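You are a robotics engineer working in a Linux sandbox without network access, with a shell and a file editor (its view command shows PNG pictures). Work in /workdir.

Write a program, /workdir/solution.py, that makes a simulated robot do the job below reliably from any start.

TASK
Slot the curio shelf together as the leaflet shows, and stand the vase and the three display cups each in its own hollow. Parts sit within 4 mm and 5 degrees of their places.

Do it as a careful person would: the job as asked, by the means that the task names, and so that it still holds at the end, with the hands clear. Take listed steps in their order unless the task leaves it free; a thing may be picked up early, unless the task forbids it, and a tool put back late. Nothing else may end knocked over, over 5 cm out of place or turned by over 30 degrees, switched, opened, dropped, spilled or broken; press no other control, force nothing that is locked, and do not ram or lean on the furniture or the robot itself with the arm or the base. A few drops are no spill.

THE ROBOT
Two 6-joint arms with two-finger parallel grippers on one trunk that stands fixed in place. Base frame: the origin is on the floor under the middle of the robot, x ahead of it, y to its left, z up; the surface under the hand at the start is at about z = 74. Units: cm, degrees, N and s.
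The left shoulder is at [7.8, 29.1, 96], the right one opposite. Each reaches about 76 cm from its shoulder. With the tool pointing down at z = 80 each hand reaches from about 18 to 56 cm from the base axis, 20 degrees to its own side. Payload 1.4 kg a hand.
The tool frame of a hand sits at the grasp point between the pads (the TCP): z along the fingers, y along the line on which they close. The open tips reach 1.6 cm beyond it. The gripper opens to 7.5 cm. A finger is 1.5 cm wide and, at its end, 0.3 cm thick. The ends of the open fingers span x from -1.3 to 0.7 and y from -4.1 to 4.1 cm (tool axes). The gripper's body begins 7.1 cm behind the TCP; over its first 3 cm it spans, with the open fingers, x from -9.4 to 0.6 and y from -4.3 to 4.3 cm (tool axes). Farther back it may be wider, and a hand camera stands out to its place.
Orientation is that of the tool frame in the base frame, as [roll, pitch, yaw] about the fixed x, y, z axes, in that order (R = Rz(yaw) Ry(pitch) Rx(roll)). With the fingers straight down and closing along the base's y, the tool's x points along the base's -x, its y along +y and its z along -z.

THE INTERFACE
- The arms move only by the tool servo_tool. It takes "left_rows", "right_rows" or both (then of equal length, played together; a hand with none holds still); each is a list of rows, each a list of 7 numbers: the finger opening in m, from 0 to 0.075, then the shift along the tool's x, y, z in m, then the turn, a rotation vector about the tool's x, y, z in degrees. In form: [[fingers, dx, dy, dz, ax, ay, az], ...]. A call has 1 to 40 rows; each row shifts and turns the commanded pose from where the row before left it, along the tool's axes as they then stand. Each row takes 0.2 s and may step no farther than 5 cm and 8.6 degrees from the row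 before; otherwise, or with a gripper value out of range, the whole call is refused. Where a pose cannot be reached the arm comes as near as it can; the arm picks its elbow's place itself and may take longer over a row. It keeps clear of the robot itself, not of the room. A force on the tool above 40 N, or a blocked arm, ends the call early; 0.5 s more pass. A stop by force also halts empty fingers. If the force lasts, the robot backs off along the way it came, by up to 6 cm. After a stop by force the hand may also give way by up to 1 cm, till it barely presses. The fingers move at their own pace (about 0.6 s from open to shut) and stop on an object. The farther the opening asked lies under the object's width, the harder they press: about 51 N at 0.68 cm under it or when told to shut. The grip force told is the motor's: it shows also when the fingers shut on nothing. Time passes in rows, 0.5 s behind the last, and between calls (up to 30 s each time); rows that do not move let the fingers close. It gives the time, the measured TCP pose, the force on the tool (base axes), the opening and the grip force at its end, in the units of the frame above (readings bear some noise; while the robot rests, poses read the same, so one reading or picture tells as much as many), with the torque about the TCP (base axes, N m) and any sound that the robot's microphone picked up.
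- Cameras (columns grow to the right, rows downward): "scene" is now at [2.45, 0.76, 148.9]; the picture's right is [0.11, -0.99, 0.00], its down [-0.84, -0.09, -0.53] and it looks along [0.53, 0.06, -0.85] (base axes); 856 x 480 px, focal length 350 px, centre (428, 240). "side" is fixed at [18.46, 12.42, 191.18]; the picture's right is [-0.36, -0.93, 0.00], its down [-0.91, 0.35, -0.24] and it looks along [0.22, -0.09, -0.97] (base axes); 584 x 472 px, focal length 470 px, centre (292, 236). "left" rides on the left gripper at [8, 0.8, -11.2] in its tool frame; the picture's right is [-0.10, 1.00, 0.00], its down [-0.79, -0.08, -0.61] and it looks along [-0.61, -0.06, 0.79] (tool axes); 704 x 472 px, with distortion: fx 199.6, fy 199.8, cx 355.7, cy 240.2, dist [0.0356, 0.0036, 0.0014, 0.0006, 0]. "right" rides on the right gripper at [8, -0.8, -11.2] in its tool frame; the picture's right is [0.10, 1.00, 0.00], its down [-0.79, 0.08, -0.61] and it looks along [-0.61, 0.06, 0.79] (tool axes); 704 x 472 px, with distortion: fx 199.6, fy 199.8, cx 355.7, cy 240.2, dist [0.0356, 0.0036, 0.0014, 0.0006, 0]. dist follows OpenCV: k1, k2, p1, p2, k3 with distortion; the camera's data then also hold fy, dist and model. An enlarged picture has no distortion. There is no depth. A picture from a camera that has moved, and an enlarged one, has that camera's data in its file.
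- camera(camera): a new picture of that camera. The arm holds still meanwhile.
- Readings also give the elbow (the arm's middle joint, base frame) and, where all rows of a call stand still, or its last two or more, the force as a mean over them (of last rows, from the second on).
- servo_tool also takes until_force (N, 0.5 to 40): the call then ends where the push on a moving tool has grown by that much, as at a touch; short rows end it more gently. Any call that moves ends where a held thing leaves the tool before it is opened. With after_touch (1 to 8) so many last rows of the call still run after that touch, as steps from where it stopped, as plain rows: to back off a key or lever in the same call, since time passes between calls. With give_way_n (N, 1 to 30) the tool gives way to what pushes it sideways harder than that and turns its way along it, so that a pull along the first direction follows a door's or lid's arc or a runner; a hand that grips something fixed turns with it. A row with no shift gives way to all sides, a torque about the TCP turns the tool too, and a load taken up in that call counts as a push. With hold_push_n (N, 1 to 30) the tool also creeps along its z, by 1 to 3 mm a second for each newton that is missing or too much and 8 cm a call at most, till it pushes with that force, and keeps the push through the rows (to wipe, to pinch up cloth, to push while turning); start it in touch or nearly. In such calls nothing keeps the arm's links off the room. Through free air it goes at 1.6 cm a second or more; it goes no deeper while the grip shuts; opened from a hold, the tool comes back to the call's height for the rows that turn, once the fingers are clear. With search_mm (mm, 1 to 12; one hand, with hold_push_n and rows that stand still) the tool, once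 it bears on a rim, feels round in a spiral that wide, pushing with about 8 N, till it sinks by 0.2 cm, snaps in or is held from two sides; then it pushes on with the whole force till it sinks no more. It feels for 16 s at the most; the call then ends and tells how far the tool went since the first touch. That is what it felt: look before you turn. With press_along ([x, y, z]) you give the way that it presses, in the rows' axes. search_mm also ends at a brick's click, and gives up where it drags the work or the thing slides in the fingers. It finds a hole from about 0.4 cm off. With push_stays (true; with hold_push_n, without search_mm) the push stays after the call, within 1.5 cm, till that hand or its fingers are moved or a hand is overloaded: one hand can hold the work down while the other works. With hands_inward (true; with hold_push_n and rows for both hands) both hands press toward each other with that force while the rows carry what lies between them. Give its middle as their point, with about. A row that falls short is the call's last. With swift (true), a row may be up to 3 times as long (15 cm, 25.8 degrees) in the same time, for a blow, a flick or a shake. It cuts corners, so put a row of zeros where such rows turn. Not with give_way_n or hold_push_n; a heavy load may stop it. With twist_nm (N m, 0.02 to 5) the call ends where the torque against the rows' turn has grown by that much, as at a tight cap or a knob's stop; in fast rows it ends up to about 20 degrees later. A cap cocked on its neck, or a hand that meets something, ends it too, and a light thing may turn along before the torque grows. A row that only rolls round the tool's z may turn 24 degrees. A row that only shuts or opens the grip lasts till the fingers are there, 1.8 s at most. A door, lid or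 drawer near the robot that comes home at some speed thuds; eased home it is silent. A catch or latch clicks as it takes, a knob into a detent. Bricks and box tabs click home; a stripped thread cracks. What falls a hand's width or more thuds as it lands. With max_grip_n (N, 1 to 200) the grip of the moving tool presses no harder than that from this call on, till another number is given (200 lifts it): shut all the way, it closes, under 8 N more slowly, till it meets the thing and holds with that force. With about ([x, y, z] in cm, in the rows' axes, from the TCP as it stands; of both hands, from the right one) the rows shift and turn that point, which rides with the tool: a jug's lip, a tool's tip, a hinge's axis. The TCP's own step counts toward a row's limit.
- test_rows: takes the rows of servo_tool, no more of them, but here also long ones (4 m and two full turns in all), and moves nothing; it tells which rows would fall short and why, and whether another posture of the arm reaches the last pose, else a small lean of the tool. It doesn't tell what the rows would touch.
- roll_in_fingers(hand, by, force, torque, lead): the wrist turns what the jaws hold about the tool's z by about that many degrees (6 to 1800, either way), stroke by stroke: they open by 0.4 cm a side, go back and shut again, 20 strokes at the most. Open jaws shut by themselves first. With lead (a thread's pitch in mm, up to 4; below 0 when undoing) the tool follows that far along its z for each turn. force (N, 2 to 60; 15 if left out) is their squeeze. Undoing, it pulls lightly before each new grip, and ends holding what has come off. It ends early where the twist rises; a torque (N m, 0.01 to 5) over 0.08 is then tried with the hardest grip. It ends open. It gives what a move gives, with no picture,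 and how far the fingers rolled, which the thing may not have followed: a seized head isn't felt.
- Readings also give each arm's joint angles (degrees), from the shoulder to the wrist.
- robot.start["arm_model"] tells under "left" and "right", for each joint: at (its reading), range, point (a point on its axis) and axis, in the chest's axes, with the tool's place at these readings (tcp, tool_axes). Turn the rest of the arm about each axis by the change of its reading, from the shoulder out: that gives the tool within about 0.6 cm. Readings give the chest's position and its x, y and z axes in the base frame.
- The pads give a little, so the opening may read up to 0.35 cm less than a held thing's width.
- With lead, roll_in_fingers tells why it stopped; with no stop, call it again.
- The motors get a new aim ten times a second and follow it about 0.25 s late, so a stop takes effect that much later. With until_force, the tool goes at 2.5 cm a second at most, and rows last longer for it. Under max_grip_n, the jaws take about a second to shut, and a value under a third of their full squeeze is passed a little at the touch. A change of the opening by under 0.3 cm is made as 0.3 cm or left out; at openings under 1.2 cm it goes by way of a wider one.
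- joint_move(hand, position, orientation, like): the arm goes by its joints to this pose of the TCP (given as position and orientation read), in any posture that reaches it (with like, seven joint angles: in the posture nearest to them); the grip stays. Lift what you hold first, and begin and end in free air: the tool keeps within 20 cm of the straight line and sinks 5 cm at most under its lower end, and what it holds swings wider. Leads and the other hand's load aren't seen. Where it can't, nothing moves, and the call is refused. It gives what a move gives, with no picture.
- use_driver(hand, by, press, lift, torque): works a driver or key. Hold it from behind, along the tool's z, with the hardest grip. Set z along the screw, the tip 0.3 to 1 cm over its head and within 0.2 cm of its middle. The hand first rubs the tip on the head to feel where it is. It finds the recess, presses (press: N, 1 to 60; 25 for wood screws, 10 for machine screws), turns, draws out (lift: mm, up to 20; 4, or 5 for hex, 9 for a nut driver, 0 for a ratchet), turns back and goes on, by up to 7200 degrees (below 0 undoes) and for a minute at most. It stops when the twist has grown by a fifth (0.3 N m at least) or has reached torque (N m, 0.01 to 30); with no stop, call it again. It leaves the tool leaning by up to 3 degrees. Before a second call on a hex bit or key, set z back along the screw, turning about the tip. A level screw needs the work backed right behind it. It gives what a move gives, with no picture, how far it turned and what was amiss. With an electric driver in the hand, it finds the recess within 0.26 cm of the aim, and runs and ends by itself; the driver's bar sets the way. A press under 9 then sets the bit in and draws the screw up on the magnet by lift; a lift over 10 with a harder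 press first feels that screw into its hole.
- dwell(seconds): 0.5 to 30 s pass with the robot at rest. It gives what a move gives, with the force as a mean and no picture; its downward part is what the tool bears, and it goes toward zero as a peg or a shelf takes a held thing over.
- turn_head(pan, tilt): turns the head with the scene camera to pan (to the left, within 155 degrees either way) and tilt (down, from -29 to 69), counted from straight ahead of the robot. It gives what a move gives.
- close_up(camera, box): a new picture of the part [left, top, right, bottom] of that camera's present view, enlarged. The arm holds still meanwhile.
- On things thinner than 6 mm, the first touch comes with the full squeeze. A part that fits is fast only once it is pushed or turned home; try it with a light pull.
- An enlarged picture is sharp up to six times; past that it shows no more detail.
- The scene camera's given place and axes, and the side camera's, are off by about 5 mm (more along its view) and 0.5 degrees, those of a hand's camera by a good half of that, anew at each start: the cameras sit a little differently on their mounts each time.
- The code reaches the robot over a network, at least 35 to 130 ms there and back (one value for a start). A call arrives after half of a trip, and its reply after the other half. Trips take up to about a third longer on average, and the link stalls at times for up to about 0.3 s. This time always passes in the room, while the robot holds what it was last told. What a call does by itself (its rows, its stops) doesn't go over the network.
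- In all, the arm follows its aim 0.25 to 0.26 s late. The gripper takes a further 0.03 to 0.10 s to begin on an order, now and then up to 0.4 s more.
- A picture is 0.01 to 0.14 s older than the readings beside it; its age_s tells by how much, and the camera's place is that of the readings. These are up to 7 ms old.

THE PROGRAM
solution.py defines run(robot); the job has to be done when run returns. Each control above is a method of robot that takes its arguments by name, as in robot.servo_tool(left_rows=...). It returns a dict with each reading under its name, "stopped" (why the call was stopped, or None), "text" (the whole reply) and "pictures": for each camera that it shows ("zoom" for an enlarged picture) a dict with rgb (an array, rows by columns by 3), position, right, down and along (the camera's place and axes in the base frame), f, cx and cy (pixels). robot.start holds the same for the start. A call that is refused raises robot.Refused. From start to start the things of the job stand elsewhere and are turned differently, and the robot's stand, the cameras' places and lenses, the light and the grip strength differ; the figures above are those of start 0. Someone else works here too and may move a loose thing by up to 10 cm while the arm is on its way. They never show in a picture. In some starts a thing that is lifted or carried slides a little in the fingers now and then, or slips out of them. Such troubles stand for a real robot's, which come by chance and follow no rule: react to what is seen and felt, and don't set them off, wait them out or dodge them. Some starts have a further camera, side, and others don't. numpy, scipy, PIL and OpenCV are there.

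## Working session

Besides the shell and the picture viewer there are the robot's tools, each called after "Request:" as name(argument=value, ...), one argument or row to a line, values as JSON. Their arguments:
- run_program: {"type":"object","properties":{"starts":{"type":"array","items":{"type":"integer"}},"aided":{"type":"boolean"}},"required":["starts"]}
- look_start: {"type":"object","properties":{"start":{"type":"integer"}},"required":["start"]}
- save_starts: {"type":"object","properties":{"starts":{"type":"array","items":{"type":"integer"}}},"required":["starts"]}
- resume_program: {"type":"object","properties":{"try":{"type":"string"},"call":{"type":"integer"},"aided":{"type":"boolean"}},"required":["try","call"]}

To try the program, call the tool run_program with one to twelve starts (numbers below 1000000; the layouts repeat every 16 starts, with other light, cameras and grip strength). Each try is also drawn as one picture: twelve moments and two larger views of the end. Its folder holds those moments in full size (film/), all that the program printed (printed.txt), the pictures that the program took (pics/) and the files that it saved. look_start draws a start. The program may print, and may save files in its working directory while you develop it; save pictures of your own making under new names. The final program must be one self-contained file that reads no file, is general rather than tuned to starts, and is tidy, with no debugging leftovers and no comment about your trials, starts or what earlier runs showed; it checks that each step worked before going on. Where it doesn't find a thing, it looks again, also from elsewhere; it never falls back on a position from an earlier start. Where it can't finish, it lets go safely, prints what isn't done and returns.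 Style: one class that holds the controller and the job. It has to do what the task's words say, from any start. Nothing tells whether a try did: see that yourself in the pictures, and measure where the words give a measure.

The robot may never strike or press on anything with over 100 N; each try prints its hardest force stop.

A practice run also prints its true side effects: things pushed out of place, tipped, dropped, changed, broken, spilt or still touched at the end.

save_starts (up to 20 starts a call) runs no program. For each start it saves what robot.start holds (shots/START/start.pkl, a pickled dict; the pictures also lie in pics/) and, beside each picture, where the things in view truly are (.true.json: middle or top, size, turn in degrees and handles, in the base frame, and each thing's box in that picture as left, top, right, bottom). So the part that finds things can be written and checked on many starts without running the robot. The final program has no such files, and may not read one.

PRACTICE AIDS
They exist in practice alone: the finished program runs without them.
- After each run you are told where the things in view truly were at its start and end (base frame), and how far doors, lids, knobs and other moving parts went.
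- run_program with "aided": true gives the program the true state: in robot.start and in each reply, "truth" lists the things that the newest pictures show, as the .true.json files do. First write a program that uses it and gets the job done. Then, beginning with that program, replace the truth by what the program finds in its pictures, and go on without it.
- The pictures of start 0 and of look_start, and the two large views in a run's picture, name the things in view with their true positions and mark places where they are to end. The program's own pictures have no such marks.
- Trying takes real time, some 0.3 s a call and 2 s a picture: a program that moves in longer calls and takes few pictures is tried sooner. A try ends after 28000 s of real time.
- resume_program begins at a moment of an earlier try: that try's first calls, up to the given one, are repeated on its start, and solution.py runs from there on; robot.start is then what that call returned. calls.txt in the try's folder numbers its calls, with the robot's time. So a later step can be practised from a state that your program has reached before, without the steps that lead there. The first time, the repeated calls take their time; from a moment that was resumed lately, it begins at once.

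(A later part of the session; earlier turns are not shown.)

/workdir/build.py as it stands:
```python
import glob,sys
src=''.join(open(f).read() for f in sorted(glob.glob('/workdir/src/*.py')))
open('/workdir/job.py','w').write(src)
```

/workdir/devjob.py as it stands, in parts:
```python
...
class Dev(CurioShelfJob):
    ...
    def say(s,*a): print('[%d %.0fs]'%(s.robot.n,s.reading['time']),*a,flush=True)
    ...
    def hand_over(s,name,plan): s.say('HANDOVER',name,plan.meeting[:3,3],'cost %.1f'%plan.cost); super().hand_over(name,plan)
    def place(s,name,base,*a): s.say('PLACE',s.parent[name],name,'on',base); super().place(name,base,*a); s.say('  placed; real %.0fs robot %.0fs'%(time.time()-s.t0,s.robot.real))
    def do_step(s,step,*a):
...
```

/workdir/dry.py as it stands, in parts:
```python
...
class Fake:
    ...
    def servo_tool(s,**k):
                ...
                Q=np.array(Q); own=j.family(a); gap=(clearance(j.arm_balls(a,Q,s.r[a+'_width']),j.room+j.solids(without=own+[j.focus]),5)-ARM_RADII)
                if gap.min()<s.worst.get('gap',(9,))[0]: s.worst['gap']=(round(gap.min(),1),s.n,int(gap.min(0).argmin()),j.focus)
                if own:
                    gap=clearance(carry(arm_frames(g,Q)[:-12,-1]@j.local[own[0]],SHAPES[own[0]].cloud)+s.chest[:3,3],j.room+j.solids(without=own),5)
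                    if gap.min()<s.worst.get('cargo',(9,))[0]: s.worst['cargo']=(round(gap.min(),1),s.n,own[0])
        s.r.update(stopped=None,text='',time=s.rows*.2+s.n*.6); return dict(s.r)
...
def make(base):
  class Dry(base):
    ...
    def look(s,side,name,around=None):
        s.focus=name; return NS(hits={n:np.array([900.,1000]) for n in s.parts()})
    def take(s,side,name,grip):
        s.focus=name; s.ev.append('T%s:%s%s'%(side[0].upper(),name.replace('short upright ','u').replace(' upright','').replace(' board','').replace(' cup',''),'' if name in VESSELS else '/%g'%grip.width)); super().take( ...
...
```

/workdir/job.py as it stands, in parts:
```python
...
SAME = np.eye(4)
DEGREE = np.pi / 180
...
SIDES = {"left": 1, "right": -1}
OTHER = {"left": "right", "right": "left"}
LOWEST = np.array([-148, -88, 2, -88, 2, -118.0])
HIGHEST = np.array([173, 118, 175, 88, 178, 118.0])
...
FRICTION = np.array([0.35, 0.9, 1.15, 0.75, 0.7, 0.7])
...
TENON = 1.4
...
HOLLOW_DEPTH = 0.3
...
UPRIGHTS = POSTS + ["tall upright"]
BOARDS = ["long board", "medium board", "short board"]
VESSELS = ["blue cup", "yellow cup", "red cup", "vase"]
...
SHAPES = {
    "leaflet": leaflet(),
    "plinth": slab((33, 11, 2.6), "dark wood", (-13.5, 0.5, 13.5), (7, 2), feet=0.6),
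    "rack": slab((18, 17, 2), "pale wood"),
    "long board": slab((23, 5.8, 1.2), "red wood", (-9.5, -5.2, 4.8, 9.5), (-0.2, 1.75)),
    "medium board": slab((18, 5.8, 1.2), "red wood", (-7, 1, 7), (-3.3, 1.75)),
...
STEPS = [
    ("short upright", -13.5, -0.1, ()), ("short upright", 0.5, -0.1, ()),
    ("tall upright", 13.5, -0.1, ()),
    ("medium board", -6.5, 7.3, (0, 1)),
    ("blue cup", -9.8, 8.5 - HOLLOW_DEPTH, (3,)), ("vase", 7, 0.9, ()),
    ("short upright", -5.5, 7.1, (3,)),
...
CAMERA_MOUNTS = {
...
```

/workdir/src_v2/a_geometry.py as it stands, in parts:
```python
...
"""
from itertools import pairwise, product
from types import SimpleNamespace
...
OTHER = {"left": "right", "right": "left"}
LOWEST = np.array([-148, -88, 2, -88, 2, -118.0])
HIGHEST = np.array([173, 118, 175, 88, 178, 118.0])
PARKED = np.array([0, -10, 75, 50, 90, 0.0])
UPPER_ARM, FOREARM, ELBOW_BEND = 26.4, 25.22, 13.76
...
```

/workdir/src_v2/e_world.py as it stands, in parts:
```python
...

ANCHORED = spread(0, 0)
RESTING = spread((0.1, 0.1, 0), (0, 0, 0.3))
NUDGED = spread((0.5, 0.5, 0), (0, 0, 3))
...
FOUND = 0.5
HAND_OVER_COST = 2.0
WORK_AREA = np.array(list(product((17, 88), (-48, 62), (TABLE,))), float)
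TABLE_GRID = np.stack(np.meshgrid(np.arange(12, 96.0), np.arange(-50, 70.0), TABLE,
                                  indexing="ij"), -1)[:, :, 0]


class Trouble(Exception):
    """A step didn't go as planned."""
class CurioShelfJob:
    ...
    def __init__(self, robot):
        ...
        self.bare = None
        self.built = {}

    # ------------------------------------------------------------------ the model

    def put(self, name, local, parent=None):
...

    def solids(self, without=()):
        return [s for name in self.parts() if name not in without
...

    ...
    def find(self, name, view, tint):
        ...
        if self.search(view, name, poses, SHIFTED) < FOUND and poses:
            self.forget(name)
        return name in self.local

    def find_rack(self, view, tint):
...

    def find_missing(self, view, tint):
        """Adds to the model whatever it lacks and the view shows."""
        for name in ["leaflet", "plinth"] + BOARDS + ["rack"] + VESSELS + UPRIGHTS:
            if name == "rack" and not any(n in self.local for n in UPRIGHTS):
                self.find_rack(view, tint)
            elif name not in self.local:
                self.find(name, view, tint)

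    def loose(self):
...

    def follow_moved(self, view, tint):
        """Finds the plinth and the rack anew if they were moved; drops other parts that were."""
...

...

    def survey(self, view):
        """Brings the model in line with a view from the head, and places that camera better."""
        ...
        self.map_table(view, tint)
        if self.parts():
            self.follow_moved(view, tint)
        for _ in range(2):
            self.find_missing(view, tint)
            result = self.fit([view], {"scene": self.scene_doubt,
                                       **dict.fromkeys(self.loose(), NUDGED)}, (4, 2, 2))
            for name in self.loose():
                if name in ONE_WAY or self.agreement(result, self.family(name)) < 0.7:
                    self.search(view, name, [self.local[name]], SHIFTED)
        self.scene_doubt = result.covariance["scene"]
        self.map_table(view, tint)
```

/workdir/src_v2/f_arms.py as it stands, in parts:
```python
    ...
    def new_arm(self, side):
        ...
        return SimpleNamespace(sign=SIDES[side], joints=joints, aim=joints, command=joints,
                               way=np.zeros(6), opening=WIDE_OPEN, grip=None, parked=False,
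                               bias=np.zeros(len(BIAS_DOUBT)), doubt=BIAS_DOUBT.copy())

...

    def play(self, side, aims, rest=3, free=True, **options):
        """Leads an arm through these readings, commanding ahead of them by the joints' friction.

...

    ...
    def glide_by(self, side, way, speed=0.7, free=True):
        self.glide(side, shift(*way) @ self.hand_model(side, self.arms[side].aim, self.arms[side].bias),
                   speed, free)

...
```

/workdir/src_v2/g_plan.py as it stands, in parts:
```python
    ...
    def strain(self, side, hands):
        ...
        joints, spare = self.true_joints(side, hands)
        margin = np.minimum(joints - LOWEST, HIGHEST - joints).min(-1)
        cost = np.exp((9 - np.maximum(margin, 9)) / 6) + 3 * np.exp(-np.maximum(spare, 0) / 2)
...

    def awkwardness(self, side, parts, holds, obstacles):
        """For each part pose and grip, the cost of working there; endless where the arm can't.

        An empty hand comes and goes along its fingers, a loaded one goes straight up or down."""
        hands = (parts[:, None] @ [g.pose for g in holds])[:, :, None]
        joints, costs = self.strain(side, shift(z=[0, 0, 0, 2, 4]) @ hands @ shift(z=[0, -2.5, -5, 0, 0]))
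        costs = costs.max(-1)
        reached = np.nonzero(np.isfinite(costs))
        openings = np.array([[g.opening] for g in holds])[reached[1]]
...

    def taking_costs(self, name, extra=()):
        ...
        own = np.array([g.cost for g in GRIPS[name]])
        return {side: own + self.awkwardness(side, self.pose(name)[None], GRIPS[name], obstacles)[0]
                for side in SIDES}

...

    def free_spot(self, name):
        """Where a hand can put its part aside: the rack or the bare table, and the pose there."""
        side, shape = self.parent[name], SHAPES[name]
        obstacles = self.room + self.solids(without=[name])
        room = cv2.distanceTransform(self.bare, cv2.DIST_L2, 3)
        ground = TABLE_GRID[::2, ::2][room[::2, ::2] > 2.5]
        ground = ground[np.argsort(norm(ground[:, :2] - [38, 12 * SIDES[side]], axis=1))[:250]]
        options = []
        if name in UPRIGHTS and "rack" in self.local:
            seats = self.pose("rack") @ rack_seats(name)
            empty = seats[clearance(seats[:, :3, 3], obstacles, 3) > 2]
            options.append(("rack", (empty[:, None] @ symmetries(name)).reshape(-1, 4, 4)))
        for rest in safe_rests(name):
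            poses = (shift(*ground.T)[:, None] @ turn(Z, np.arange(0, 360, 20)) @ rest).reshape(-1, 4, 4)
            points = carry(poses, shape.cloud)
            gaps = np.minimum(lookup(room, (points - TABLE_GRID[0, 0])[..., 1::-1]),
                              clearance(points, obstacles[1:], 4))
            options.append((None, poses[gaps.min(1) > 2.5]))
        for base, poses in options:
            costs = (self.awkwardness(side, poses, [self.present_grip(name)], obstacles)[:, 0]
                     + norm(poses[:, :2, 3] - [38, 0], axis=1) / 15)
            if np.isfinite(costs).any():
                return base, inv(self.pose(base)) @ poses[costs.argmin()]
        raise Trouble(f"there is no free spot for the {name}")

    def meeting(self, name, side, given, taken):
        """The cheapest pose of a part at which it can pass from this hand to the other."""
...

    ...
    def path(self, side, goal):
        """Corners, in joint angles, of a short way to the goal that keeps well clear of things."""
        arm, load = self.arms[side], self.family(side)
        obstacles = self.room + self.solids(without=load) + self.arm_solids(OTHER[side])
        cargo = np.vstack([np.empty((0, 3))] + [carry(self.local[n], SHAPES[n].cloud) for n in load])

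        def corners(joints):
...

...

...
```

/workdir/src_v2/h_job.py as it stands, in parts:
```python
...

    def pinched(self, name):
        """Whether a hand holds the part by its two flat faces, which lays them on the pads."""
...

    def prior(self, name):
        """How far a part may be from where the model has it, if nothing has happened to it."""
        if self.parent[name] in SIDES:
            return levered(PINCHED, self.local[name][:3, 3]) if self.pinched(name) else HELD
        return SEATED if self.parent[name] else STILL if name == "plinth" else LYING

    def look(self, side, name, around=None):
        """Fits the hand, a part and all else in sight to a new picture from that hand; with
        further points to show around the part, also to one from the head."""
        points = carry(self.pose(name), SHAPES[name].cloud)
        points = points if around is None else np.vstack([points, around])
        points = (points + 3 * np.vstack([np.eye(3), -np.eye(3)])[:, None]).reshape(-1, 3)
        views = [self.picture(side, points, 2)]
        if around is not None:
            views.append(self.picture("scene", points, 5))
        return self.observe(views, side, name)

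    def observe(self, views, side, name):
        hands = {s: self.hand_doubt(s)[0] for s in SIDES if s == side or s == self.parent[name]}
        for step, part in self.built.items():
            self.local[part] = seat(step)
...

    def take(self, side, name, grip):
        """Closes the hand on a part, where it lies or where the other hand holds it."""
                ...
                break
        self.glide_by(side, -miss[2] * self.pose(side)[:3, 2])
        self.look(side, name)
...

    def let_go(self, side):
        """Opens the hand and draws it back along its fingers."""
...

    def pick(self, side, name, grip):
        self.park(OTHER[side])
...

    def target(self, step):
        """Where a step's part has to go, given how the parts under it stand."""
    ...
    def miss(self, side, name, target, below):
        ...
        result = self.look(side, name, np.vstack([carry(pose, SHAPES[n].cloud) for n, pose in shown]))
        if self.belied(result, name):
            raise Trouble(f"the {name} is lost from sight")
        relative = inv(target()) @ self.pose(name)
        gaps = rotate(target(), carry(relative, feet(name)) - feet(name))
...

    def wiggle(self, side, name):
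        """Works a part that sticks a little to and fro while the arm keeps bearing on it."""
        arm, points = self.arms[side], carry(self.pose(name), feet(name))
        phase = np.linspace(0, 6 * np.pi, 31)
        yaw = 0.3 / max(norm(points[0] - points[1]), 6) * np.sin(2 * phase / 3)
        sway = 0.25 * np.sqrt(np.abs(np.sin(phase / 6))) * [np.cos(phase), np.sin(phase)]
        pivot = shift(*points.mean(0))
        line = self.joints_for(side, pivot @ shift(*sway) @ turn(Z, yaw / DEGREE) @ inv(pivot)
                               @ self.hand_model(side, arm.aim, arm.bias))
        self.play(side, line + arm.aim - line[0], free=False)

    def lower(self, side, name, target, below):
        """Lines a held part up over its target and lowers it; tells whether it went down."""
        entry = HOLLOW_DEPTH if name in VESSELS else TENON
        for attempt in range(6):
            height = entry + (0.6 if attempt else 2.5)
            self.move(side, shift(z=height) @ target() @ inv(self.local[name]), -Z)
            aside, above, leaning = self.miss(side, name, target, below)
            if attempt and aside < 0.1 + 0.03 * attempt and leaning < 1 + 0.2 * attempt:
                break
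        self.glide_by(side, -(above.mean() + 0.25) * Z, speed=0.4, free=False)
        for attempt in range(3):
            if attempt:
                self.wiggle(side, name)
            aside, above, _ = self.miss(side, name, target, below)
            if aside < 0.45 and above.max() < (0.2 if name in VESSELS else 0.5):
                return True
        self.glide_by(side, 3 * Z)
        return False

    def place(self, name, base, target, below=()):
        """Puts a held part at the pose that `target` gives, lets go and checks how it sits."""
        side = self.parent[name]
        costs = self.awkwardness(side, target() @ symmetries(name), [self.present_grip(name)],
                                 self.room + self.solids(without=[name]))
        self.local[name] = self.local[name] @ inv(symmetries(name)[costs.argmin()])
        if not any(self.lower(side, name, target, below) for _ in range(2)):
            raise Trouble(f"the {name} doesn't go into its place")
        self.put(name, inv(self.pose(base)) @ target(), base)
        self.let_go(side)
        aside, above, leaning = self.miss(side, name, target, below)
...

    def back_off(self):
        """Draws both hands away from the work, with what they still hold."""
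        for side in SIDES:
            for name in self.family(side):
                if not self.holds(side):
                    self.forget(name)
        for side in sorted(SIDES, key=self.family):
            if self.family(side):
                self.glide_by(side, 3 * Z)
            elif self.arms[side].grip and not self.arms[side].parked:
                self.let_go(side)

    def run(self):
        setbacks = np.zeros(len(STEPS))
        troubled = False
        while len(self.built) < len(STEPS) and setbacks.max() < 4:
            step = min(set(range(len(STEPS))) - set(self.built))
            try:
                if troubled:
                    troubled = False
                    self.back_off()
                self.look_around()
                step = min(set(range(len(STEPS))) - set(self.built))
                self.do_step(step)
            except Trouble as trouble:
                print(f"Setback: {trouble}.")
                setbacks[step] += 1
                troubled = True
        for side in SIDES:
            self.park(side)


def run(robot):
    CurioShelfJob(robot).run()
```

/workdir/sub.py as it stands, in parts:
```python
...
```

```bash
cd /workdir && cat > ed1.py <<'E'
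from sub import sub
# ---- arms
sub('f','''                               way=np.zeros(6), opening=WIDE_OPEN, grip=None, parked=False,
                               bias=np.zeros(len(BIAS_DOUBT)), doubt=BIAS_DOUBT.copy())''',
'''                               way=np.zeros(6), run_up=np.ones(6), opening=WIDE_OPEN, grip=None,
                               parked=False, snags=[], bias=np.zeros(len(BIAS_DOUBT)),
                               doubt=BIAS_DOUBT.copy())''')
s=open('src/f_arms.py').read(); i=s.index('    def play(self')
s=s[:i]+'''    def send(self, side, aims, rest, **options):
        """Leads an arm through these readings, commanding ahead of them by the joints' friction.
        Tells why it stopped short, if it did."""
        arm = self.arms[side]
        commands, arm.parked = [arm.command], False
        for aim in aims:
            way = np.clip(arm.way + (aim - arm.aim) / 0.1, -1, 1)
            command = np.clip(commands[-1] + aim - arm.aim + FRICTION * (way - arm.way),
                              LOWEST + 1, HIGHEST - 1)
            step = offset(*arm_frames(arm.sign, np.array([commands[-1], command]))[:, -1])
            parts = 1 + int(max(norm(step[:3]) / 4.5, norm(step[3:]) / (8 * DEGREE)))
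            commands += list(np.linspace(commands[-1], command, parts + 1)[1:])
            arm.aim, arm.way, arm.command = aim, way, command
        tools = arm_frames(arm.sign, np.array(commands + commands[-1:] * rest))[:, -1]
        steps = untwist(inv(tools[:-1]) @ tools[1:]).round(9)
        rows = np.c_[np.full(len(steps), arm.opening / 100), steps[:, :3] / 100, steps[:, 3:] / DEGREE]
        for end in range((len(rows) - 1) % 40 + 1, len(rows) + 1, 40):
            self.note(self.robot.servo_tool(**{f"{side}_rows": rows[max(end - 40, 0):end].tolist()},
                                            **options))
            if self.reading["stopped"] or "out of reach" in self.reading["text"]:
                arm.aim, arm.command, arm.way = arm.joints, arm.joints, np.zeros(6)
                return self.reading["stopped"] or "out of reach"
        return None

    def play(self, side, aims, rest=3, trust=0.0, **options):
        """Moves an arm through these readings; if it meets something, it goes back a little.

        This share of what the readings lag at the end is allowed for from then on."""
        arm = self.arms[side]
        trail = np.vstack([arm.aim, *aims])
        reason = self.send(side, aims, rest, **options)
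        if not reason:
            arm.aim = arm.aim + trust * (arm.joints - arm.aim)
            return
        trail = trail[norm(trail - arm.joints, axis=1).argmin()::-1]
        if len(trail) > 1 and (self.holds(side) or not self.family(side)):
            places = arm_frames(arm.sign, trail)[:, -1, :3, 3]
            near = np.cumsum(norm(np.diff(places, axis=0), axis=1)) < 5
            self.send(side, paced(arm.sign, [arm.aim, *trail[1:2 + near.sum()]], 1), 2)
        raise Trouble(f"the {side} arm stopped: {reason}")

    def set_fingers(self, side, opening, **options):
        self.arms[side].opening = opening
        self.play(side, [], rest=2, **options)

    def holds(self, side):
        return abs(self.reading[f"{side}_width"] - self.arms[side].grip.width) < 0.7

    def follow(self, side, motions):
        """The readings that move the hand from where it is aimed, the first motion being none."""
        arm = self.arms[side]
        line = self.joints_for(side, motions @ self.hand_model(side, arm.aim, arm.bias))
        return line + arm.aim - line[0]

    def glide(self, side, way, speed=0.7, trust=1.0):
        """Shifts the hand in a straight line."""
        line = self.follow(side, shift(*np.outer(way, np.linspace(0, 1, 5))))
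        self.play(side, paced(SIDES[side], line, speed), trust=trust)

    def run_up(self, side, goal, before):
        """Readings near `before` from which every joint has some way to turn to the goal.

        They are chosen so that the fingertips and the load swing least. A joint keeps its side
        if it can, so that a second approach takes out what friction left of the first."""
        arm = self.arms[side]
        sides = np.array(list(product((1, -1), repeat=6)))
        options = goal + sides * np.maximum(np.abs(before - goal), RUN_UP)
        points = np.vstack([FINGERTIP * Z, self.cargo(side)])
        places = carry(arm_frames(arm.sign, np.vstack([before, options]))[:, -1], points)
        swing = norm((places[1:] - places[0]) * [1, 1, 0.6], axis=-1).max(1)
        best = np.argmin(swing + 0.3 * (sides != arm.run_up).any(1)
                         + (sides * (before - goal) < -RUN_UP).sum(1))
        arm.run_up = sides[best]
        return options[best]

    def move(self, side, hand, way):
        """Brings the hand to rest at a pose, heading this way."""
        arm = self.arms[side]
        far = np.abs(self.joints_for(side, hand) - arm.aim).max() > 12
        if far:
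            arm.run_up = np.zeros(6)
            arm.bias[15:] = arm.doubt[15:] = arm.doubt[:, 15:] = 0
            arm.doubt[15:, 15:] = HAND_PLAY
        goal, before = self.joints_for(side, shift(*np.outer(way, [0, -2.5])) @ hand)
        before = self.run_up(side, goal, before)
        corners = self.path(side, before) if far else [arm.aim, before]
        run_in = 1 - np.linspace(1, 0, 9)[:, None] ** 2
        self.play(side, np.vstack([paced(arm.sign, corners, 2.8), before + run_in * (goal - before)]),
                  trust=1 if far else 0.75)

    def park(self, side):
        """Lifts an arm out of the way and out of the head's view."""
        arm = self.arms[side]
        if not arm.parked:
            self.play(side, paced(arm.sign, self.path(side, PARKED), 3), rest=2, trust=1)
            arm.parked = True
'''
open('src/f_arms.py','w').write(s)
sub('f','run_up=np.ones(6)','run_up=np.zeros(6)')
sub('a','LOWEST = np.array([-148, -88, 2, -88, 2, -118.0])','LOWEST = np.array([-148, -88, 16, -88, 2, -118.0])')
# ---- planning
sub('g','''margin = np.minimum(joints - LOWEST, HIGHEST - joints).min(-1)''','''margin = np.minimum(joints - LOWEST + [0, 0, 14, 0, 0, 0], HIGHEST - joints).min(-1)''')
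sub('g','''    def awkwardness(self, side, parts, holds, obstacles):
        """For each part pose and grip, the cost of working there; endless where the arm can't.

        An empty hand comes and goes along its fingers, a loaded one goes straight up or down."""
        hands = (parts[:, None] @ [g.pose for g in holds])[:, :, None]
        joints, costs = self.strain(side, shift(z=[0, 0, 0, 2, 4]) @ hands @ shift(z=[0, -2.5, -5, 0, 0]))
        costs = costs.max(-1)
''','''    def awkwardness(self, side, parts, holds, obstacles, stations=PLACING):
        """For each part pose and grip, the cost of working there; endless where the arm can't."""
        hands = parts[:, None] @ [g.pose for g in holds]
        up, back = np.transpose(stations)
        joints, costs = self.strain(side, shift(z=up) @ hands[:, :, None] @ shift(z=-back))
        costs = costs.max(-1)
        for snag in self.arms[side].snags:
            costs += np.exp(-((offset(snag, hands) / np.repeat([10, 15 * DEGREE], 3)) ** 2).sum(-1))
''')
sub('g','''        return {side: own + self.awkwardness(side, self.pose(name)[None], GRIPS[name], obstacles)[0]
                for side in SIDES}''','''        return {side: own + self.awkwardness(side, self.pose(name)[None], GRIPS[name], obstacles, TAKING)[0]
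                for side in SIDES}''')
sub('g','''        arm, load = self.arms[side], self.family(side)
        obstacles = self.room + self.solids(without=load) + self.arm_solids(OTHER[side])
        cargo = np.vstack([np.empty((0, 3))] + [carry(self.local[n], SHAPES[n].cloud) for n in load])
''','''        arm, cargo = self.arms[side], self.cargo(side)
        obstacles = self.room + self.solids(without=self.family(side)) + self.arm_solids(OTHER[side])
''')
sub('e','''    def solids(self, without=()):''','''    def cargo(self, side):
        """Points of what a hand holds, in its frame."""
        return np.vstack([np.empty((0, 3))] + [carry(self.local[name], SHAPES[name].cloud)
                                               for name in self.family(side)])

    def solids(self, without=()):''')
sub('e','''HAND_OVER_COST = 2.0
''','''HAND_OVER_COST = 2.0
# Where a hand passes as it takes or places a part: so far up, and so far back along its fingers.
TAKING = [(0, 0), (0, 2.5), (0, 5.5), (5, 6), (2, 0), (4, 0)]
PLACING = [(0, 0), (0, 2.5), (0, 5), (2, 0), (4, 0), (6, 0)]
# Where a part is aimed from try to try. One that lands on the rim skids away from the robot.
LEADS = [(-0.1, 0), (-0.4, 0), (-0.25, 0.15), (-0.25, -0.15), (0.15, 0)]
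''')
sub('e','''ANCHORED = spread(0, 0)
''','')
sub('e','''SWUNG =''','''SLIPPERY = spread((0.2, 0, 0.2), 0)
SWUNG =''')
sub('e','''        self.built = {}
''','''        self.built = {}
        self.strays = {}
        self.misses = 0
''')
s=open('src/e_world.py').read(); i=s.index('    def follow_moved(self'); k=s.index('    def survey(self')
s=s[:i]+'''    def lose(self, name):
        """Drops a part and all on it from the model, keeping in mind where each was last."""
        self.strays.update({n: self.pose(n) for n in self.family(name) if n in GRIPS})
        self.forget(name)
        self.built = {step: part for step, part in self.built.items() if part in self.local}

    def follow_moved(self, view, tint):
        """Finds anew the things on the table that were moved, and drops what has gone."""
        def check():
            return self.fit([view], {"scene": HEAD_PLAY, **{n: self.prior(n) for n in self.parts()}})

        result = check()
        for name in self.loose():
            before, share = dict(self.local), self.agreement(result, self.family(name))
            if share < 0.65 and name not in self.strays:
                turns = range(0, 360, 90) if name == "rack" else [0]
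                poses = [pose @ turn(Z, a) for pose in self.colour_candidates(name, view, tint) for a in turns]
                if self.search(view, name, poses + [self.local[name]], SHIFTED) < max(share + 0.15, FOUND):
                    self.local = before
        result = check()
        bearing = [self.built[k] for step in self.built for k in STEPS[step][3]]
        for name in self.parts():
            if name in GRIPS and name not in bearing and self.parent[name] not in SIDES:
                if self.belied(result, name) or name in self.built.values() and self.unseated(view, name):
                    self.lose(name)

    def unseated(self, view, name):
        """Whether a view shows a built part clearly off its seat."""
        before, priors = dict(self.local), {name: UNSEATED / 9}
        result = self.fit([view], {name: SEATED})
        if self.agreement(result) < 0.6:
            self.refit([view], priors, name, result, 3 * UNSEATED, 0.2)
        after, self.local = self.local, before
        return norm(offset(before[name], after[name])[:3]) > 0.4

'''+s[k:]
open('src/e_world.py','w').write(s)
sub('e','''    def find_missing(self, view, tint):
        """Adds to the model whatever it lacks and the view shows."""
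        for name in ["leaflet", "plinth"] + BOARDS + ["rack"] + VESSELS + UPRIGHTS:
            if name == "rack" and not any(n in self.local for n in UPRIGHTS):
                self.find_rack(view, tint)
            elif name not in self.local:
                self.find(name, view, tint)
''','''    def seats_for(self, name):
        """The empty seats in which a part could be: the step if it is one, base and pose."""
        seats = [(step, "plinth", seat(step)) for step in range(len(STEPS))
                 if step not in self.built and name in parts_for(step) and set(STEPS[step][3]) <= set(self.built)]
        if name in UPRIGHTS and "rack" in self.local:
            standing = [self.local[n][:2, 3] for n in self.family("rack") if n not in ("rack", name)]
            seats += [(None, "rack", pose) for pose in rack_seats(name)
                      if all(norm(pose[:2, 3] - other) > 2 for other in standing)]
        return seats

    def find_stray(self, name, view, tint):
        """Looks for a lost part in the seats, near where it was last, and on the table."""
        outcomes = []

        def keep(step, bonus):
            result = self.fit([view], {name: self.prior(name)})
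            outcomes.append((self.agreement(result) + bonus, step, self.local[name], self.parent[name]))

        last = self.strays.pop(name)
        for step, base, pose in self.seats_for(name):
            self.put(name, pose, base)
            keep(step, 0.05)
        poses = self.colour_candidates(name, view, tint)
        if self.search(view, name, poses, SHIFTED):
            keep(None, 0.05)
        self.strays[name] = last
        self.put(name, last)
        self.best_fit([view], {name: UNSEATED}, name, [last] + self.guesses(view, name, 5 * UNSEATED, 4))
        keep(None, -0.05)
        share, step, local, parent = max(outcomes, key=lambda outcome: outcome[0])
        self.put(name, local, parent)
        if share < FOUND + 0.05:
            self.forget(name)
        elif step is not None:
            self.built[step] = name
            del self.strays[name]

    def find_missing(self, view, tint):
        """Adds to the model whatever it lacks and the view shows."""
        for name in ["leaflet", "plinth"] + BOARDS + ["rack"] + VESSELS + UPRIGHTS:
            if name in self.local:
                continue
            if name in self.strays:
                self.find_stray(name, view, tint)
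            elif name == "rack":
                self.find_rack(view, tint)
            elif name not in UPRIGHTS:
                self.find(name, view, tint)
''')
sub('e','''            self.forget(name)
        return name in self.local
''','''            self.forget(name)
''')
sub('e','''        self.parts():
            self.follow_moved''' if 0 else '''            result = self.fit([view], {"scene": self.scene_doubt,
                                       **dict.fromkeys(self.loose(), NUDGED)}, (4, 2, 2))
            for name in self.loose():
                if name in ONE_WAY or self.agreement(result, self.family(name)) < 0.7:
                    self.search(view, name, [self.local[name]], SHIFTED)
''','''            lying = [name for name in self.loose() if name not in self.strays]
            result = self.fit([view], {"scene": self.scene_doubt, **dict.fromkeys(lying, NUDGED)}, (4, 2, 2))
            for name in set(lying) - known:
                if name in ONE_WAY or self.agreement(result, self.family(name)) < 0.7:
                    self.search(view, name, [self.local[name]], SHIFTED)
''')
sub('e','''        if self.parts():
            self.follow_moved(view, tint)
''','''        known = set(self.parts())
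        if known:
            self.follow_moved(view, tint)
''')
sub('e','for name in set(lying) - known:','for name in [name for name in lying if name not in known]:')
E
python ed1.py && grep -n ANCHORED *.py | head
```

```text
ed1.py:150:sub('e','''ANCHORED = spread(0, 0)
job.py:675:ANCHORED = spread(0, 0)
ts.py:12:    r=j.fit([v],{'scene':ANCHORED},(2,)); out=[]
```

```bash
cd /workdir && cat > ed2.py <<'E'
from sub import sub
sub('a','LOWEST = np.array([-148, -88, 16, -88, 2, -118.0])','LOWEST = np.array([-148, -88, 2, -88, 2, -118.0])')
sub('a','PARKED =','COMMAND_RANGE = LOWEST + [1, 1, 15, 1, 1, 1], HIGHEST - 1\nPARKED =')
sub('g','joints - LOWEST + [0, 0, 14, 0, 0, 0],','joints - LOWEST,')
sub('f','''            command = np.clip(commands[-1] + aim - arm.aim + FRICTION * (way - arm.way),
                              LOWEST + 1, HIGHEST - 1)''','''            command = np.clip(commands[-1] + aim - arm.aim + FRICTION * (way - arm.way), *COMMAND_RANGE)''')
sub('ts.py','ANCHORED','spread(0,0)')
s=open('src/g_plan.py').read(); i=s.index('    def free_spot(self'); k=s.index('    def meeting(self')
s=s[:i]+'''    def free_spot(self, name):
        """Where a hand can put its part aside: the rack or the bare table, and the pose there."""
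        side, shape = self.parent[name], SHAPES[name]
        obstacles = self.room + self.solids(without=[name])
        room = cv2.distanceTransform(self.bare, cv2.DIST_L2, 3)
        ground = TABLE_GRID[::2, ::2][room[::2, ::2] > 2.5]
        ground = ground[np.argsort(norm(ground[:, :2] - HANDY, axis=1))[:400]]
        options = []
        if name in UPRIGHTS and "rack" in self.local:
            seats = np.array([pose for _, base, pose in self.seats_for(name) if base == "rack"])
            poses = (self.pose("rack") @ seats.reshape(-1, 1, 4, 4) @ symmetries(name)).reshape(-1, 4, 4)
            options.append(("rack", poses, 0))
        for rest in safe_rests(name):
            poses = (shift(*ground.T)[:, None] @ turn(Z, np.arange(0, 360, 15)) @ rest).reshape(-1, 4, 4)
            points = carry(poses, shape.cloud)
            gaps = np.minimum(lookup(room, (points - TABLE_GRID[0, 0])[..., 1::-1]),
                              clearance(points, obstacles[1:], 4)).min(1)
            options.append((None, poses[gaps > 1.2], (4 - gaps[gaps > 1.2]) ** 2 / 3))
        for base, poses, crowding in options:
            costs = (self.awkwardness(side, poses, [self.present_grip(name)], obstacles)[:, 0]
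                     + norm(poses[:, :2, 3] - HANDY, axis=1) / 15 + crowding)
            if np.isfinite(costs).any():
                return base, inv(self.pose(base)) @ poses[costs.argmin()]
        raise Trouble(f"there is no free spot for the {name}")

'''+s[k:]
open('src/g_plan.py','w').write(s)
sub('e','HAND_OVER_COST = 2.0\n','HAND_OVER_COST = 2.0\nHANDY = np.array([38, 0])\nMOST_SETBACKS = 6\n')
s=open('src/h_job.py').read()
def cut(a,b,new):
    global s
    i=s.index(a); k=s.index(b,i) if b else len(s); s=s[:i]+new+s[k:]
cut('    def pinched(self','    def pinched(self','''    def look_from_hands(self, name):
        """Seeks what the head doesn't see with the hands' cameras, from places over the table."""
        for side, (x, y, yaw) in product(SIDES, VANTAGES):
            if name not in self.local and not self.family(side):
                sign = SIDES[side]
                self.park(OTHER[side])
                self.move(side, shift(x, y * sign, 112) @ turn(Z, yaw * sign + 180) @ turn(X, 180)
                          @ turn(Y, -60), -Z)
                view = self.picture(side, WORK_AREA, 1)
                self.observe([view], side, "plinth" if "plinth" in self.local else side)
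                self.find_missing(view, self.table_tints(view))

''')
cut('    def prior(self','    def observe(self','''    def prior(self, name):
        """How far a part may be from where the model has it, if nothing has happened to it."""
        if self.pinched(name):
            return levered(PINCHED, self.local[name][:3, 3]) + SLIPPERY * (name in BOARDS)
        if self.parent[name] in SIDES or name in self.strays:
            return HELD
        return SEATED if self.parent[name] else STILL if name == "plinth" else LYING

    def look(self, side, name, around=None):
        """Fits the hand, a part and all else in sight to a new picture from that hand; with
        further points to show around the part, also to one from the head."""
        points = carry(self.pose(name), SHAPES[name].cloud)
        points = points if around is None else np.vstack([points, around])
        points = (points + 3 * np.vstack([np.eye(3), -np.eye(3)])[:, None]).reshape(-1, 3)
        views = [self.picture(side, points, 2)]
        if around is not None:
            views.append(self.picture("scene", points, 5))
        return self.observe(views, side, name)

''')
cut('    def take(self','    def let_go(self','''    def grip_miss(self, side, name):
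        """Looks how the hand stands off its grip on a part, in the axes of that grip."""
        result = self.look(side, name, np.empty((0, 3)) if self.parent[name] in SIDES else None)
        if self.agreement(result, [name]) < FOUND - 0.1 or self.belied(result, self.parent[name]):
            raise Trouble(f"the {name} isn't where it was")
        return offset(SAME, inv(self.pose(name) @ self.arms[side].grip.pose) @ self.pose(side))

    def take(self, side, name, grip):
        """Closes the hand on a part, where it lies or where the other hand holds it."""
        arm = self.arms[side]
        arm.grip, arm.opening = grip, grip.opening
        for attempt in range(6):
            hand = self.pose(name) @ grip.pose
            above = 0 if attempt or self.parent[name] in SIDES else 5
            self.move(side, shift(z=above) @ hand @ shift(z=-4.5), hand[:3, 2])
            miss = self.grip_miss(side, name)
            if not above and norm(miss[:2]) < 0.2 + 0.04 * attempt and norm(miss[3:]) < 1.2 * DEGREE:
                break
        for _ in range(2):
            self.glide(side, -miss[2] * self.pose(side)[:3, 2])
            miss = self.grip_miss(side, name)
            if miss[2] > -0.3:
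                break
        self.set_fingers(side, 0, max_grip_n=20 if name in VESSELS else 200)
        if not self.holds(side):
            raise Trouble(f"the {side} hand has no hold of the {name}")
        self.strays.pop(name, None)
        self.attach(name, side)
        self.local[name] = shift(y=-(self.local[name] @ grip.pose)[1, 3]) @ self.local[name]

''')
s=s.replace('self.glide_by(','self.glide(')
cut('    def pick(self','    def target(self','''    def check_hold(self, side, name):
        """Looks how a part sits in the fingers."""
        if not self.holds(side) or self.belied(self.look(side, name), name):
            raise Trouble(f"the {name} isn't in the {side} hand as it should be")

    def pick(self, side, name, grip):
        self.park(OTHER[side])
        self.take(side, name, grip)
        self.glide(side, 4 * Z)
        self.check_hold(side, name)

    def hand_over(self, name, plan):
        giver, taker = plan.side, OTHER[plan.side]
        hand = plan.meeting @ inv(self.local[name])
        self.move(giver, hand, hand[:3, 2])
        self.check_hold(giver, name)
        self.take(taker, name, plan.next_grip)
        self.let_go(giver)
        self.park(giver)
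        self.check_hold(taker, name)

''')
cut('        if self.belied(result, name):\n            raise Trouble(f"the {name} is lost','        relative = inv(target())','''        for lost in filter(lambda n: self.belied(result, n), (name, "plinth")):
            raise Trouble(f"the {lost} isn't where it should be")
''')
cut('    def wiggle(self','    def holds(self','''    def wiggle(self, side, name):
        """Works a part that sticks a little to and fro while the arm bears on it."""
        points = carry(self.pose(name), feet(name))
        phase = np.linspace(0, 6 * np.pi, 31)
        yaw = 0.3 / max(norm(points[0] - points[1]), 6) * np.sin(2 * phase / 3)
        sway = 0.35 * np.sqrt(np.abs(np.sin(phase / 6))) * [np.cos(phase), np.sin(phase)]
        pivot = shift(*points.mean(0))
        self.play(side, self.follow(side, pivot @ shift(*sway, -0.2 * phase / phase[-1])
                                    @ turn(Z, yaw / DEGREE) @ inv(pivot)))

    def lower(self, side, name, target, below):
        """Lines a held part up over its target and lowers it; tells whether it went down."""
        lead = shift(*LEADS[0 if name in VESSELS else self.misses % len(LEADS)])
        for attempt in range(6):
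            height = (HOLLOW_DEPTH if name in VESSELS else TENON) + (0.6 if attempt else 2.5)
            self.move(side, shift(z=height) @ lead @ target() @ inv(self.local[name]), -Z)
            aside, above, leaning = self.miss(side, name, lambda: lead @ target(), below)
            if attempt and aside < 0.1 + 0.03 * attempt and leaning < 1 + 0.2 * attempt:
                break
        self.glide(side, -(above.mean() + 0.25) * Z, speed=0.4, trust=0)
        for attempt in range(3):
            aside, above, _ = self.miss(side, name, target, below)
            if name in VESSELS:
                if above.max() < 0.2 or attempt == 2:
                    return aside < 0.25 and above.max() < 0.3
                self.glide(side, -(above.max() + 0.1) * Z, speed=0.4, trust=0)
            elif aside > 0.45 or above.max() < 0.3 or attempt == 2:
                return aside < 0.45 and above.max() < 0.6
            else:
                self.wiggle(side, name)

    def place(self, name, base, target, below=()):
        """Tries to put a held part at the pose that `target` gives; tells whether it sits there."""
        side = self.parent[name]
        costs = self.awkwardness(side, target() @ symmetries(name), [self.present_grip(name)],
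                                 self.room + self.solids(without=[name]))
        self.local[name] = self.local[name] @ inv(symmetries(name)[costs.argmin()])
        if not self.lower(side, name, target, below):
            self.misses += 1
            if self.misses > 1:
                self.arms[side].snags.append(self.pose(side))
            self.glide(side, 3 * Z)
            return False
        self.put(name, inv(self.pose(base)) @ target(), base)
        self.let_go(side)
        aside, above, leaning = self.miss(side, name, target, below)
        if base and (aside > 0.35 or np.abs(above).max() > 0.3 or leaning > 4.5):
            self.strays[name] = self.pose(name)
            raise Trouble(f"the {name} doesn't sit right")
        return True

    def move_aside(self, name):
        """Brings a part from an awkward spot to one near the robot."""
        if self.parent[name] not in SIDES:
            side, costs = min(self.taking_costs(name).items(), key=lambda item: item[1].min())
            if not np.isfinite(costs.min()):
                raise Trouble(f"the {name} is out of reach")
            self.pick(side, name, GRIPS[name][costs.argmin()])
        for _ in range(3):
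            base, spot = self.free_spot(name)
            if self.place(name, base, lambda: self.pose(base) @ spot):
                self.misses = 0
                return self.look_around()
        raise Trouble(f"the {name} can't be put down")

    def waiting(self, names):
        return [name for name in names if name in self.local and name not in self.built.values()]

    def do_step(self, step):
        """Brings the part of one of the leaflet's steps to its place."""
        for name in ["plinth"] + [n for n in parts_for(step) if n in self.strays or not self.waiting(parts_for(step))]:
            self.look_from_hands(name)
        names = self.waiting(parts_for(step))
        if step in self.built:
            return
        if not names or "plinth" not in self.local:
            raise Trouble(f"the {'plinth' if names else STEPS[step][0]} is nowhere to be seen")
        held = [n for n in self.waiting(GRIPS) if self.parent[n] in SIDES]
        coming = placed(self.target(step), SHAPES[names[0]].solids)
        for name in held or self.waiting(GRIPS):
            if name not in names and (held or self.in_reach(name) and not self.in_reach(name, coming)):
                self.move_aside(name)
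        name, plan = min(((n, self.plan(n, self.target(step))) for n in names),
                         key=lambda pair: (pair[0] not in held, pair[0] not in self.strays, pair[1].cost))
        for _ in range(10):
            if not np.isfinite(plan.cost):
                self.move_aside(name)
            elif self.parent[name] not in SIDES:
                self.pick(plan.side, name, plan.grip)
            elif plan.next_grip:
                self.hand_over(name, plan)
            elif self.place(name, "plinth", lambda: self.target(step), [self.built[k] for k in STEPS[step][3]]):
                self.built[step], self.misses = name, 0
                for arm in self.arms.values():
                    arm.snags.clear()
                return
            plan = self.plan(name, self.target(step))
        raise Trouble(f"the {name} doesn't get into its place")

''')
cut('    def holds(self',None,'''    def back_off(self):
        """Draws both hands away from the work, with what they still hold."""
        for side in sorted(SIDES, key=self.family):
            arm = self.arms[side]
            if not arm.parked:
                arm.snags.append(self.pose(side))
            if self.family(side) and self.holds(side):
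                self.glide(side, 3 * Z)
                continue
            for name in self.family(side):
                self.lose(name)
            if arm.grip and not arm.parked:
                self.let_go(side)

    def open_steps(self):
        return [step for step in range(len(STEPS)) if step not in self.built]

    def work(self):
        """Does the steps in their order, till a last look shows them all done."""
        setbacks, troubled = np.zeros(len(STEPS) + 1), False
        while setbacks.max() < MOST_SETBACKS:
            try:
                if troubled:
                    self.back_off()
                self.look_around()
                if not self.open_steps():
                    return
                setbacks[self.open_steps()[0]] += 1
                self.do_step(self.open_steps()[0])
                troubled = False
            except (Trouble, self.robot.Refused) as trouble:
                print(f"Setback: {trouble}.")
                setbacks[-1] += 0.25
                troubled = True

    def clear_hand(self, side):
        """Sets down what a hand still holds, and parks the arm."""
        for name in self.family(side):
            with suppress(Trouble, self.robot.Refused):
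                self.move_aside(name)
        with suppress(Trouble, self.robot.Refused):
            self.park(side)

    def run(self):
        self.work()
        for side in SIDES:
            self.clear_hand(side)
        if self.open_steps():
            print("Not in place:", ", ".join(STEPS[step][0] for step in self.open_steps()))


def run(robot):
    CurioShelfJob(robot).run()
''')
open('src/h_job.py','w').write(s)
sub('a','from itertools','from contextlib import suppress\nfrom itertools')
sub('e','WORK_AREA =','VANTAGES = [(42, 25, 0), (40, 5, -30), (30, 35, -20)]\nWORK_AREA =')
sub('dry.py',"return NS(hits={n:np.array([900.,1000]) for n in s.parts()})","return NS(hits={n:np.array([900.,1000]) for n in s.parts()})\n    def belied(s,*a): return False")
sub('dry.py',"        super().place(name,base,*a)","        return super().place(name,base,*a)")
sub('devjob.py',"super().place(name,base,*a); s.say('  placed; real %.0fs robot %.0fs'%(time.time()-s.t0,s.robot.real))","r=super().place(name,base,*a); s.say('  placed' if r else '  NOT IN','real %.0fs robot %.0fs'%(time.time()-s.t0,s.robot.real)); return r")
E
python ed2.py && time OMP_NUM_THREADS=1 python dry.py -v 2>&1 | cut -c1-420
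```

```text
0 built 13 calls 175 cpu 28s {'gap': ((0.4), 112, 2, 'yellow cup'), 'cargo': ((1.7), 101, 'long board')}
   TL:u5/1.2 TL:u4/1.2 TR:tall/1.2 TL:medium/5.8 TR:medium/1.2 TL:blue TL:vase TL:u3/1.2 TL:long/5.8 TR:long/1.2 TL:yellow TR:u1/1.2 TL:u1/1.2 TR:u2/1.2 TL:short/5.8 TR:short/1.2 TL:red 
1 built 13 calls 186 cpu 31s {'gap': ((0.3), 122, 3, 'yellow cup'), 'cargo': ((1.4), 90, 'short upright 1')}
   TL:u4/1.2 TR:u2/1.2 TR:tall/1.2 TL:medium/5.8 TR:medium/1.2 TL:blue TL:vase TR:u1/1.2 TL:u1/1.2 TL:long/5.8 TR:long/1.2 TL:yellow TR:u3/1.2 TL:u3/1.2 TR:u5/5.8 TL:short/5.8 TR:short/1.2 TL:red 
2 built 13 calls 160 cpu 18s {'gap': ((-0.5), 38, 3, 'medium board'), 'cargo': ((1.5), 94, 'long board')}
   TL:u5/1.2 TR:u4/1.2 TR:tall/1.2 TL:medium/5.8 TL:blue TL:vase TL:u3/5.8 TL:long/5.8 TR:long/1.2 TL:yellow TR:u2/1.2 TR:u1/1.2 TL:short/5.8 TR:short/1.2 TL:red 
3 built 13 calls 163 cpu 18s {'gap': ((-0.3), 38, 3, 'medium board'), 'cargo': ((0.2), 156, 'red cup')}
   TL:u1/1.2 TR:u2/1.2 TR:tall/1.2 TL:medium/5.8 TL:blue TL:vase TR:u3/1.2 TR:long/5.8 TL:long/1.2 TL:yellow TR:u4/1.2 TR:u5/1.2 TL:short/5.8 TR:short/1.2 TL:red 
4 built 13 calls 192 cpu 29s {'gap': ((0.1), 177, 5, 'short board'), 'cargo': ((1.4), 92, 'short upright 3')}
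   TL:u5/1.2 TL:u4/1.2 TR:tall/1.2 TL:tall/1.2 TL:medium/5.8 TR:medium/1.2 TL:blue TL:vase TL:u3/1.2 TL:long/5.8 TR:long/1.2 TL:yellow TR:u1/1.2 TL:u1/1.2 TR:u2/1.2 TL:u2/1.2 TR:short/5.8 TL:short/1.2 TL:red 
5 built 13 calls 167 cpu 22s {'gap': ((0.3), 112, 3, 'yellow cup'), 'cargo': ((1.4), 83, 'short upright 3')}
   TL:u5/1.2 TR:u4/1.2 TR:tall/1.2 TL:medium/5.8 TR:medium/1.2 TL:blue TL:vase TR:u3/1.2 TL:long/5.8 TR:long/1.2 TL:yellow TR:u2/1.2 TR:u1/1.2 TL:short/5.8 TR:short/1.2 TL:red 
6 built 13 calls 160 cpu 22s {'gap': ((0.3), 105, 2, 'yellow cup'), 'cargo': ((1.6), 94, 'long board')}
   TL:u5/1.2 TR:u4/1.2 TR:tall/1.2 TL:medium/5.8 TL:blue TL:vase TL:u3/5.8 TL:long/5.8 TR:long/1.2 TL:yellow TR:u2/1.2 TR:u1/1.2 TL:short/5.8 TR:short/1.2 TL:red 
7 built 13 calls 160 cpu 22s {'gap': ((0.4), 53, 2, 'blue cup'), 'cargo': ((1.4), 75, 'short upright 5')}
   TR:u1/1.2 TR:u2/1.2 TR:tall/1.2 TL:medium/5.8 TL:blue TL:vase TR:u5/1.2 TR:long/5.8 TL:long/1.2 TL:yellow TR:u3/1.2 TR:u4/1.2 TL:short/5.8 TR:short/1.2 TL:red 
8 built 13 calls 188 cpu 37s {'gap': ((0.4), 123, 2, 'yellow cup'), 'cargo': ((1.5), 93, 'short upright 1')}
   TL:u4/1.2 TL:u5/1.2 TR:tall/1.2 TL:medium/5.8 TR:medium/1.2 TL:blue TL:vase TR:u1/1.2 TL:u1/1.2 TL:long/5.8 TR:long/1.2 TL:yellow TR:u3/1.2 TL:u3/1.2 TR:u2/1.2 TL:short/5.8 TR:short/1.2 TL:red 
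9 built 13 calls 200 cpu 33s {'gap': ((0.2), 192, 39, 'red cup'), 'cargo': ((1.7), 97, 'short upright 3')}
   TR:u5/1.2 TL:u5/1.2 TR:u4/1.2 TR:tall/1.2 TL:medium/5.8 TR:medium/1.2 TL:blue TL:vase TR:u3/1.2 TL:u3/1.2 TL:long/5.8 TR:long/1.2 TL:yellow TR:u1/1.2 TL:u1/1.2 TR:u2/1.2 TL:short/5.8 TR:short/1.2 TL:red aside(None) TR:red 
10 built 13 calls 161 cpu 21s {'gap': ((-0.5), 38, 3, 'medium board'), 'cargo': ((1.4), 76, 'short upright 1')}
   TL:u5/5.8 TR:u4/1.2 TR:tall/1.2 TL:medium/5.8 TL:blue TL:vase TR:u1/1.2 TR:long/5.8 TL:long/1.2 TL:yellow TR:u3/1.2 TR:u2/1.2 TL:short/5.8 TR:short/1.2 TL:red 
11 built 13 calls 191 cpu 29s {'gap': ((0.4), 125, 3, 'yellow cup'), 'cargo': ((1.8), 93, 'short upright 5')}
   TL:u1/1.2 TR:u3/1.2 TR:tall/1.2 TL:long/1.35 aside(None) TL:medium/5.8 TL:blue TL:vase TR:u5/1.2 TL:u5/1.2 TL:long/5.8 TR:long/1.2 TL:yellow TR:u4/1.2 TL:u4/1.2 TR:u2/1.2 TL:short/5.8 TR:short/1.2 TL:red 
12 built 13 calls 179 cpu 22s {'gap': ((0.4), 150, 25, 'short board'), 'cargo': ((1.7), 90, 'short upright 3')}
   TR:u4/1.2 TR:u1/1.2 TR:tall/1.2 TR:medium/5.8 TL:medium/1.2 TR:medium/1.2 TL:blue TL:vase TR:u3/1.2 TL:long/5.8 TR:long/1.2 TL:yellow TR:u2/1.2 TL:u5/5.8 TR:short/5.8 TL:short/1.2 TL:red 
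13 built 13 calls 178 cpu 28s {'gap': ((0.3), 114, 3, 'yellow cup'), 'cargo': ((1.6), 82, 'short upright 3')}
   TL:u5/1.2 TL:u4/1.2 TR:tall/1.2 TL:medium/5.8 TR:medium/1.2 TL:blue TL:vase TL:u3/1.2 TL:long/5.8 TR:long/1.2 TL:yellow TR:u1/1.2 TL:u1/1.2 TR:u2/1.2 TL:short/5.8 TR:short/1.2 TL:red 
14 built 13 calls 164 cpu 21s {'gap': ((-0.4), 38, 2, 'medium board'), 'cargo': ((1.7), 73, 'vase')}
   TR:u5/1.2 TR:u4/1.2 TR:tall/1.2 TL:medium/5.8 TR:medium/1.2 TL:blue TL:vase TR:u3/1.2 TL:long/5.8 TL:yellow TR:u2/1.2 TL:u1/1.2 TR:short/5.8 TL:short/5.8 TL:red 
15 built 13 calls 155 cpu 19s {'gap': ((0.4), 98, 3, 'yellow cup'), 'cargo': ((0.2), 148, 'red cup')}
   TL:u5/1.2 TR:u4/1.2 TR:tall/1.2 TL:medium/5.8 TL:blue TL:vase TR:u3/1.2 TL:long/5.8 TL:yellow TR:u2/1.2 TR:u1/1.2 TL:short/5.8 TR:short/1.2 TL:red 
real	3m26.838s
user	6m35.870s
sys	0m0.747s
```

```bash
cd /workdir && python - <<'E'
from sub import sub
sub('dry.py',"(round(gap.min(),1),s.n,int(gap.min(0).argmin()),j.focus)","(round(gap.min(),1),s.n,int(gap.min(0).argmin()),j.focus,'%d/%d'%(gap.min(1).argmin(),len(rows)),j.arm_balls(a,Q,s.r[a+'_width']).reshape(-1,3)[gap.argmin()].round(1).tolist(),[f.name for f in traceback.extract_stack()[-6:-3]])")
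sub('dry.py',"(round(gap.min(),1),s.n,own[0])","(round(gap.min(),1),s.n,own[0],'%d/%d'%(gap.min(1).argmin(),len(rows)),[f.name for f in traceback.extract_stack()[-6:-3]])")
E
OMP_NUM_THREADS=1 python dry.py 2 3 9 14 2>&1 | cut -c1-420
```

```text
2 built 13 calls 160 cpu 22s {'gap': ((-0.5), 38, 3, 'medium board', '11/15', [32.9, 19.5, 73.6], ['take', 'take', 'glide']), 'cargo': ((1.5), 94, 'long board', '3/16', ['lower', 'lower', 'move'])}
   takes 15 
3 built 13 calls 163 cpu 23s {'gap': ((-0.3), 38, 3, 'medium board', '12/16', [28.8, 19.0, 73.8], ['take', 'take', 'glide']), 'cargo': ((0.2), 156, 'red cup', '0/15', ['do_step', 'pick', 'glide'])}
   takes 15 
9 built 13 calls 200 cpu 34s {'gap': ((0.2), 192, 39, 'red cup', '11/15', [37.9, 6.3, 75.7], ['take', 'take', 'glide']), 'cargo': ((1.7), 97, 'short upright 3', '0/16', ['lower', 'lower', 'move'])}
   takes 21 
14 built 13 calls 164 cpu 21s {'gap': ((-0.4), 38, 2, 'medium board', '11/15', [28.4, 28.7, 73.8], ['take', 'take', 'glide']), 'cargo': ((1.7), 73, 'vase', '3/16', ['lower', 'lower', 'move'])}
   takes 15 
```

```bash
cd /workdir && python - <<'E'
from job import *
np.set_printoptions(precision=2,suppress=True)
for q in [(0,10,55,78,90,-50),(0,10,55,78,90,50),(35,10,55,78,90,0),(35,-20,95,80,90,0),(0,20,42,78,90,-60),(35,-25,100,85,90,0),(0,-10,75,50,90,0)]:
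    T=shift(z=96)@arm_frames(1,np.array(q,float))[-1]; C=T@CAMERA_MOUNTS['left']; print(q,T[:3,3],T[:3,2],'cam',C[:3,3],C[:3,2])
E
```

```text
(0, 10, 55, 78, 90, -50) [ 44.52  33.31 116.89] [ 0.6  0.  -0.8] cam [ 34.17  39.95 123.1 ] [ 0.75 -0.5  -0.42]
(0, 10, 55, 78, 90, 50) [ 44.52  26.69 116.89] [ 0.6  0.  -0.8] cam [ 33.19  21.08 122.37] [ 0.83  0.43 -0.37]
(35, 10, 55, 78, 90, 0) [ 36.55   8.61 115.96] [ 0.49 -0.35 -0.8 ] cam [ 26.25  16.8  120.09] [ 0.75 -0.6  -0.27]
(35, -20, 95, 80, 90, 0) [ 23.48  17.76 109.29] [ 0.35 -0.24 -0.91] cam [ 14.12  25.29 116.06] [ 0.69 -0.56 -0.46]
(0, 20, 42, 78, 90, -60) [ 49.67  33.74 117.77] [ 0.64  0.   -0.77] cam [ 39.93  41.07 124.22] [ 0.7  -0.56 -0.44]
(35, -25, 100, 85, 90, 0) [ 20.03  20.18 107.96] [ 0.28 -0.2  -0.94] cam [ 11.19  27.34 115.74] [ 0.66 -0.53 -0.53]
(0, -10, 75, 50, 90, 0) [ 43.08  30.   123.7 ] [ 0.91  0.   -0.42] cam [ 29.55  30.8  121.18] [ 0.97 -0.06  0.22]
```

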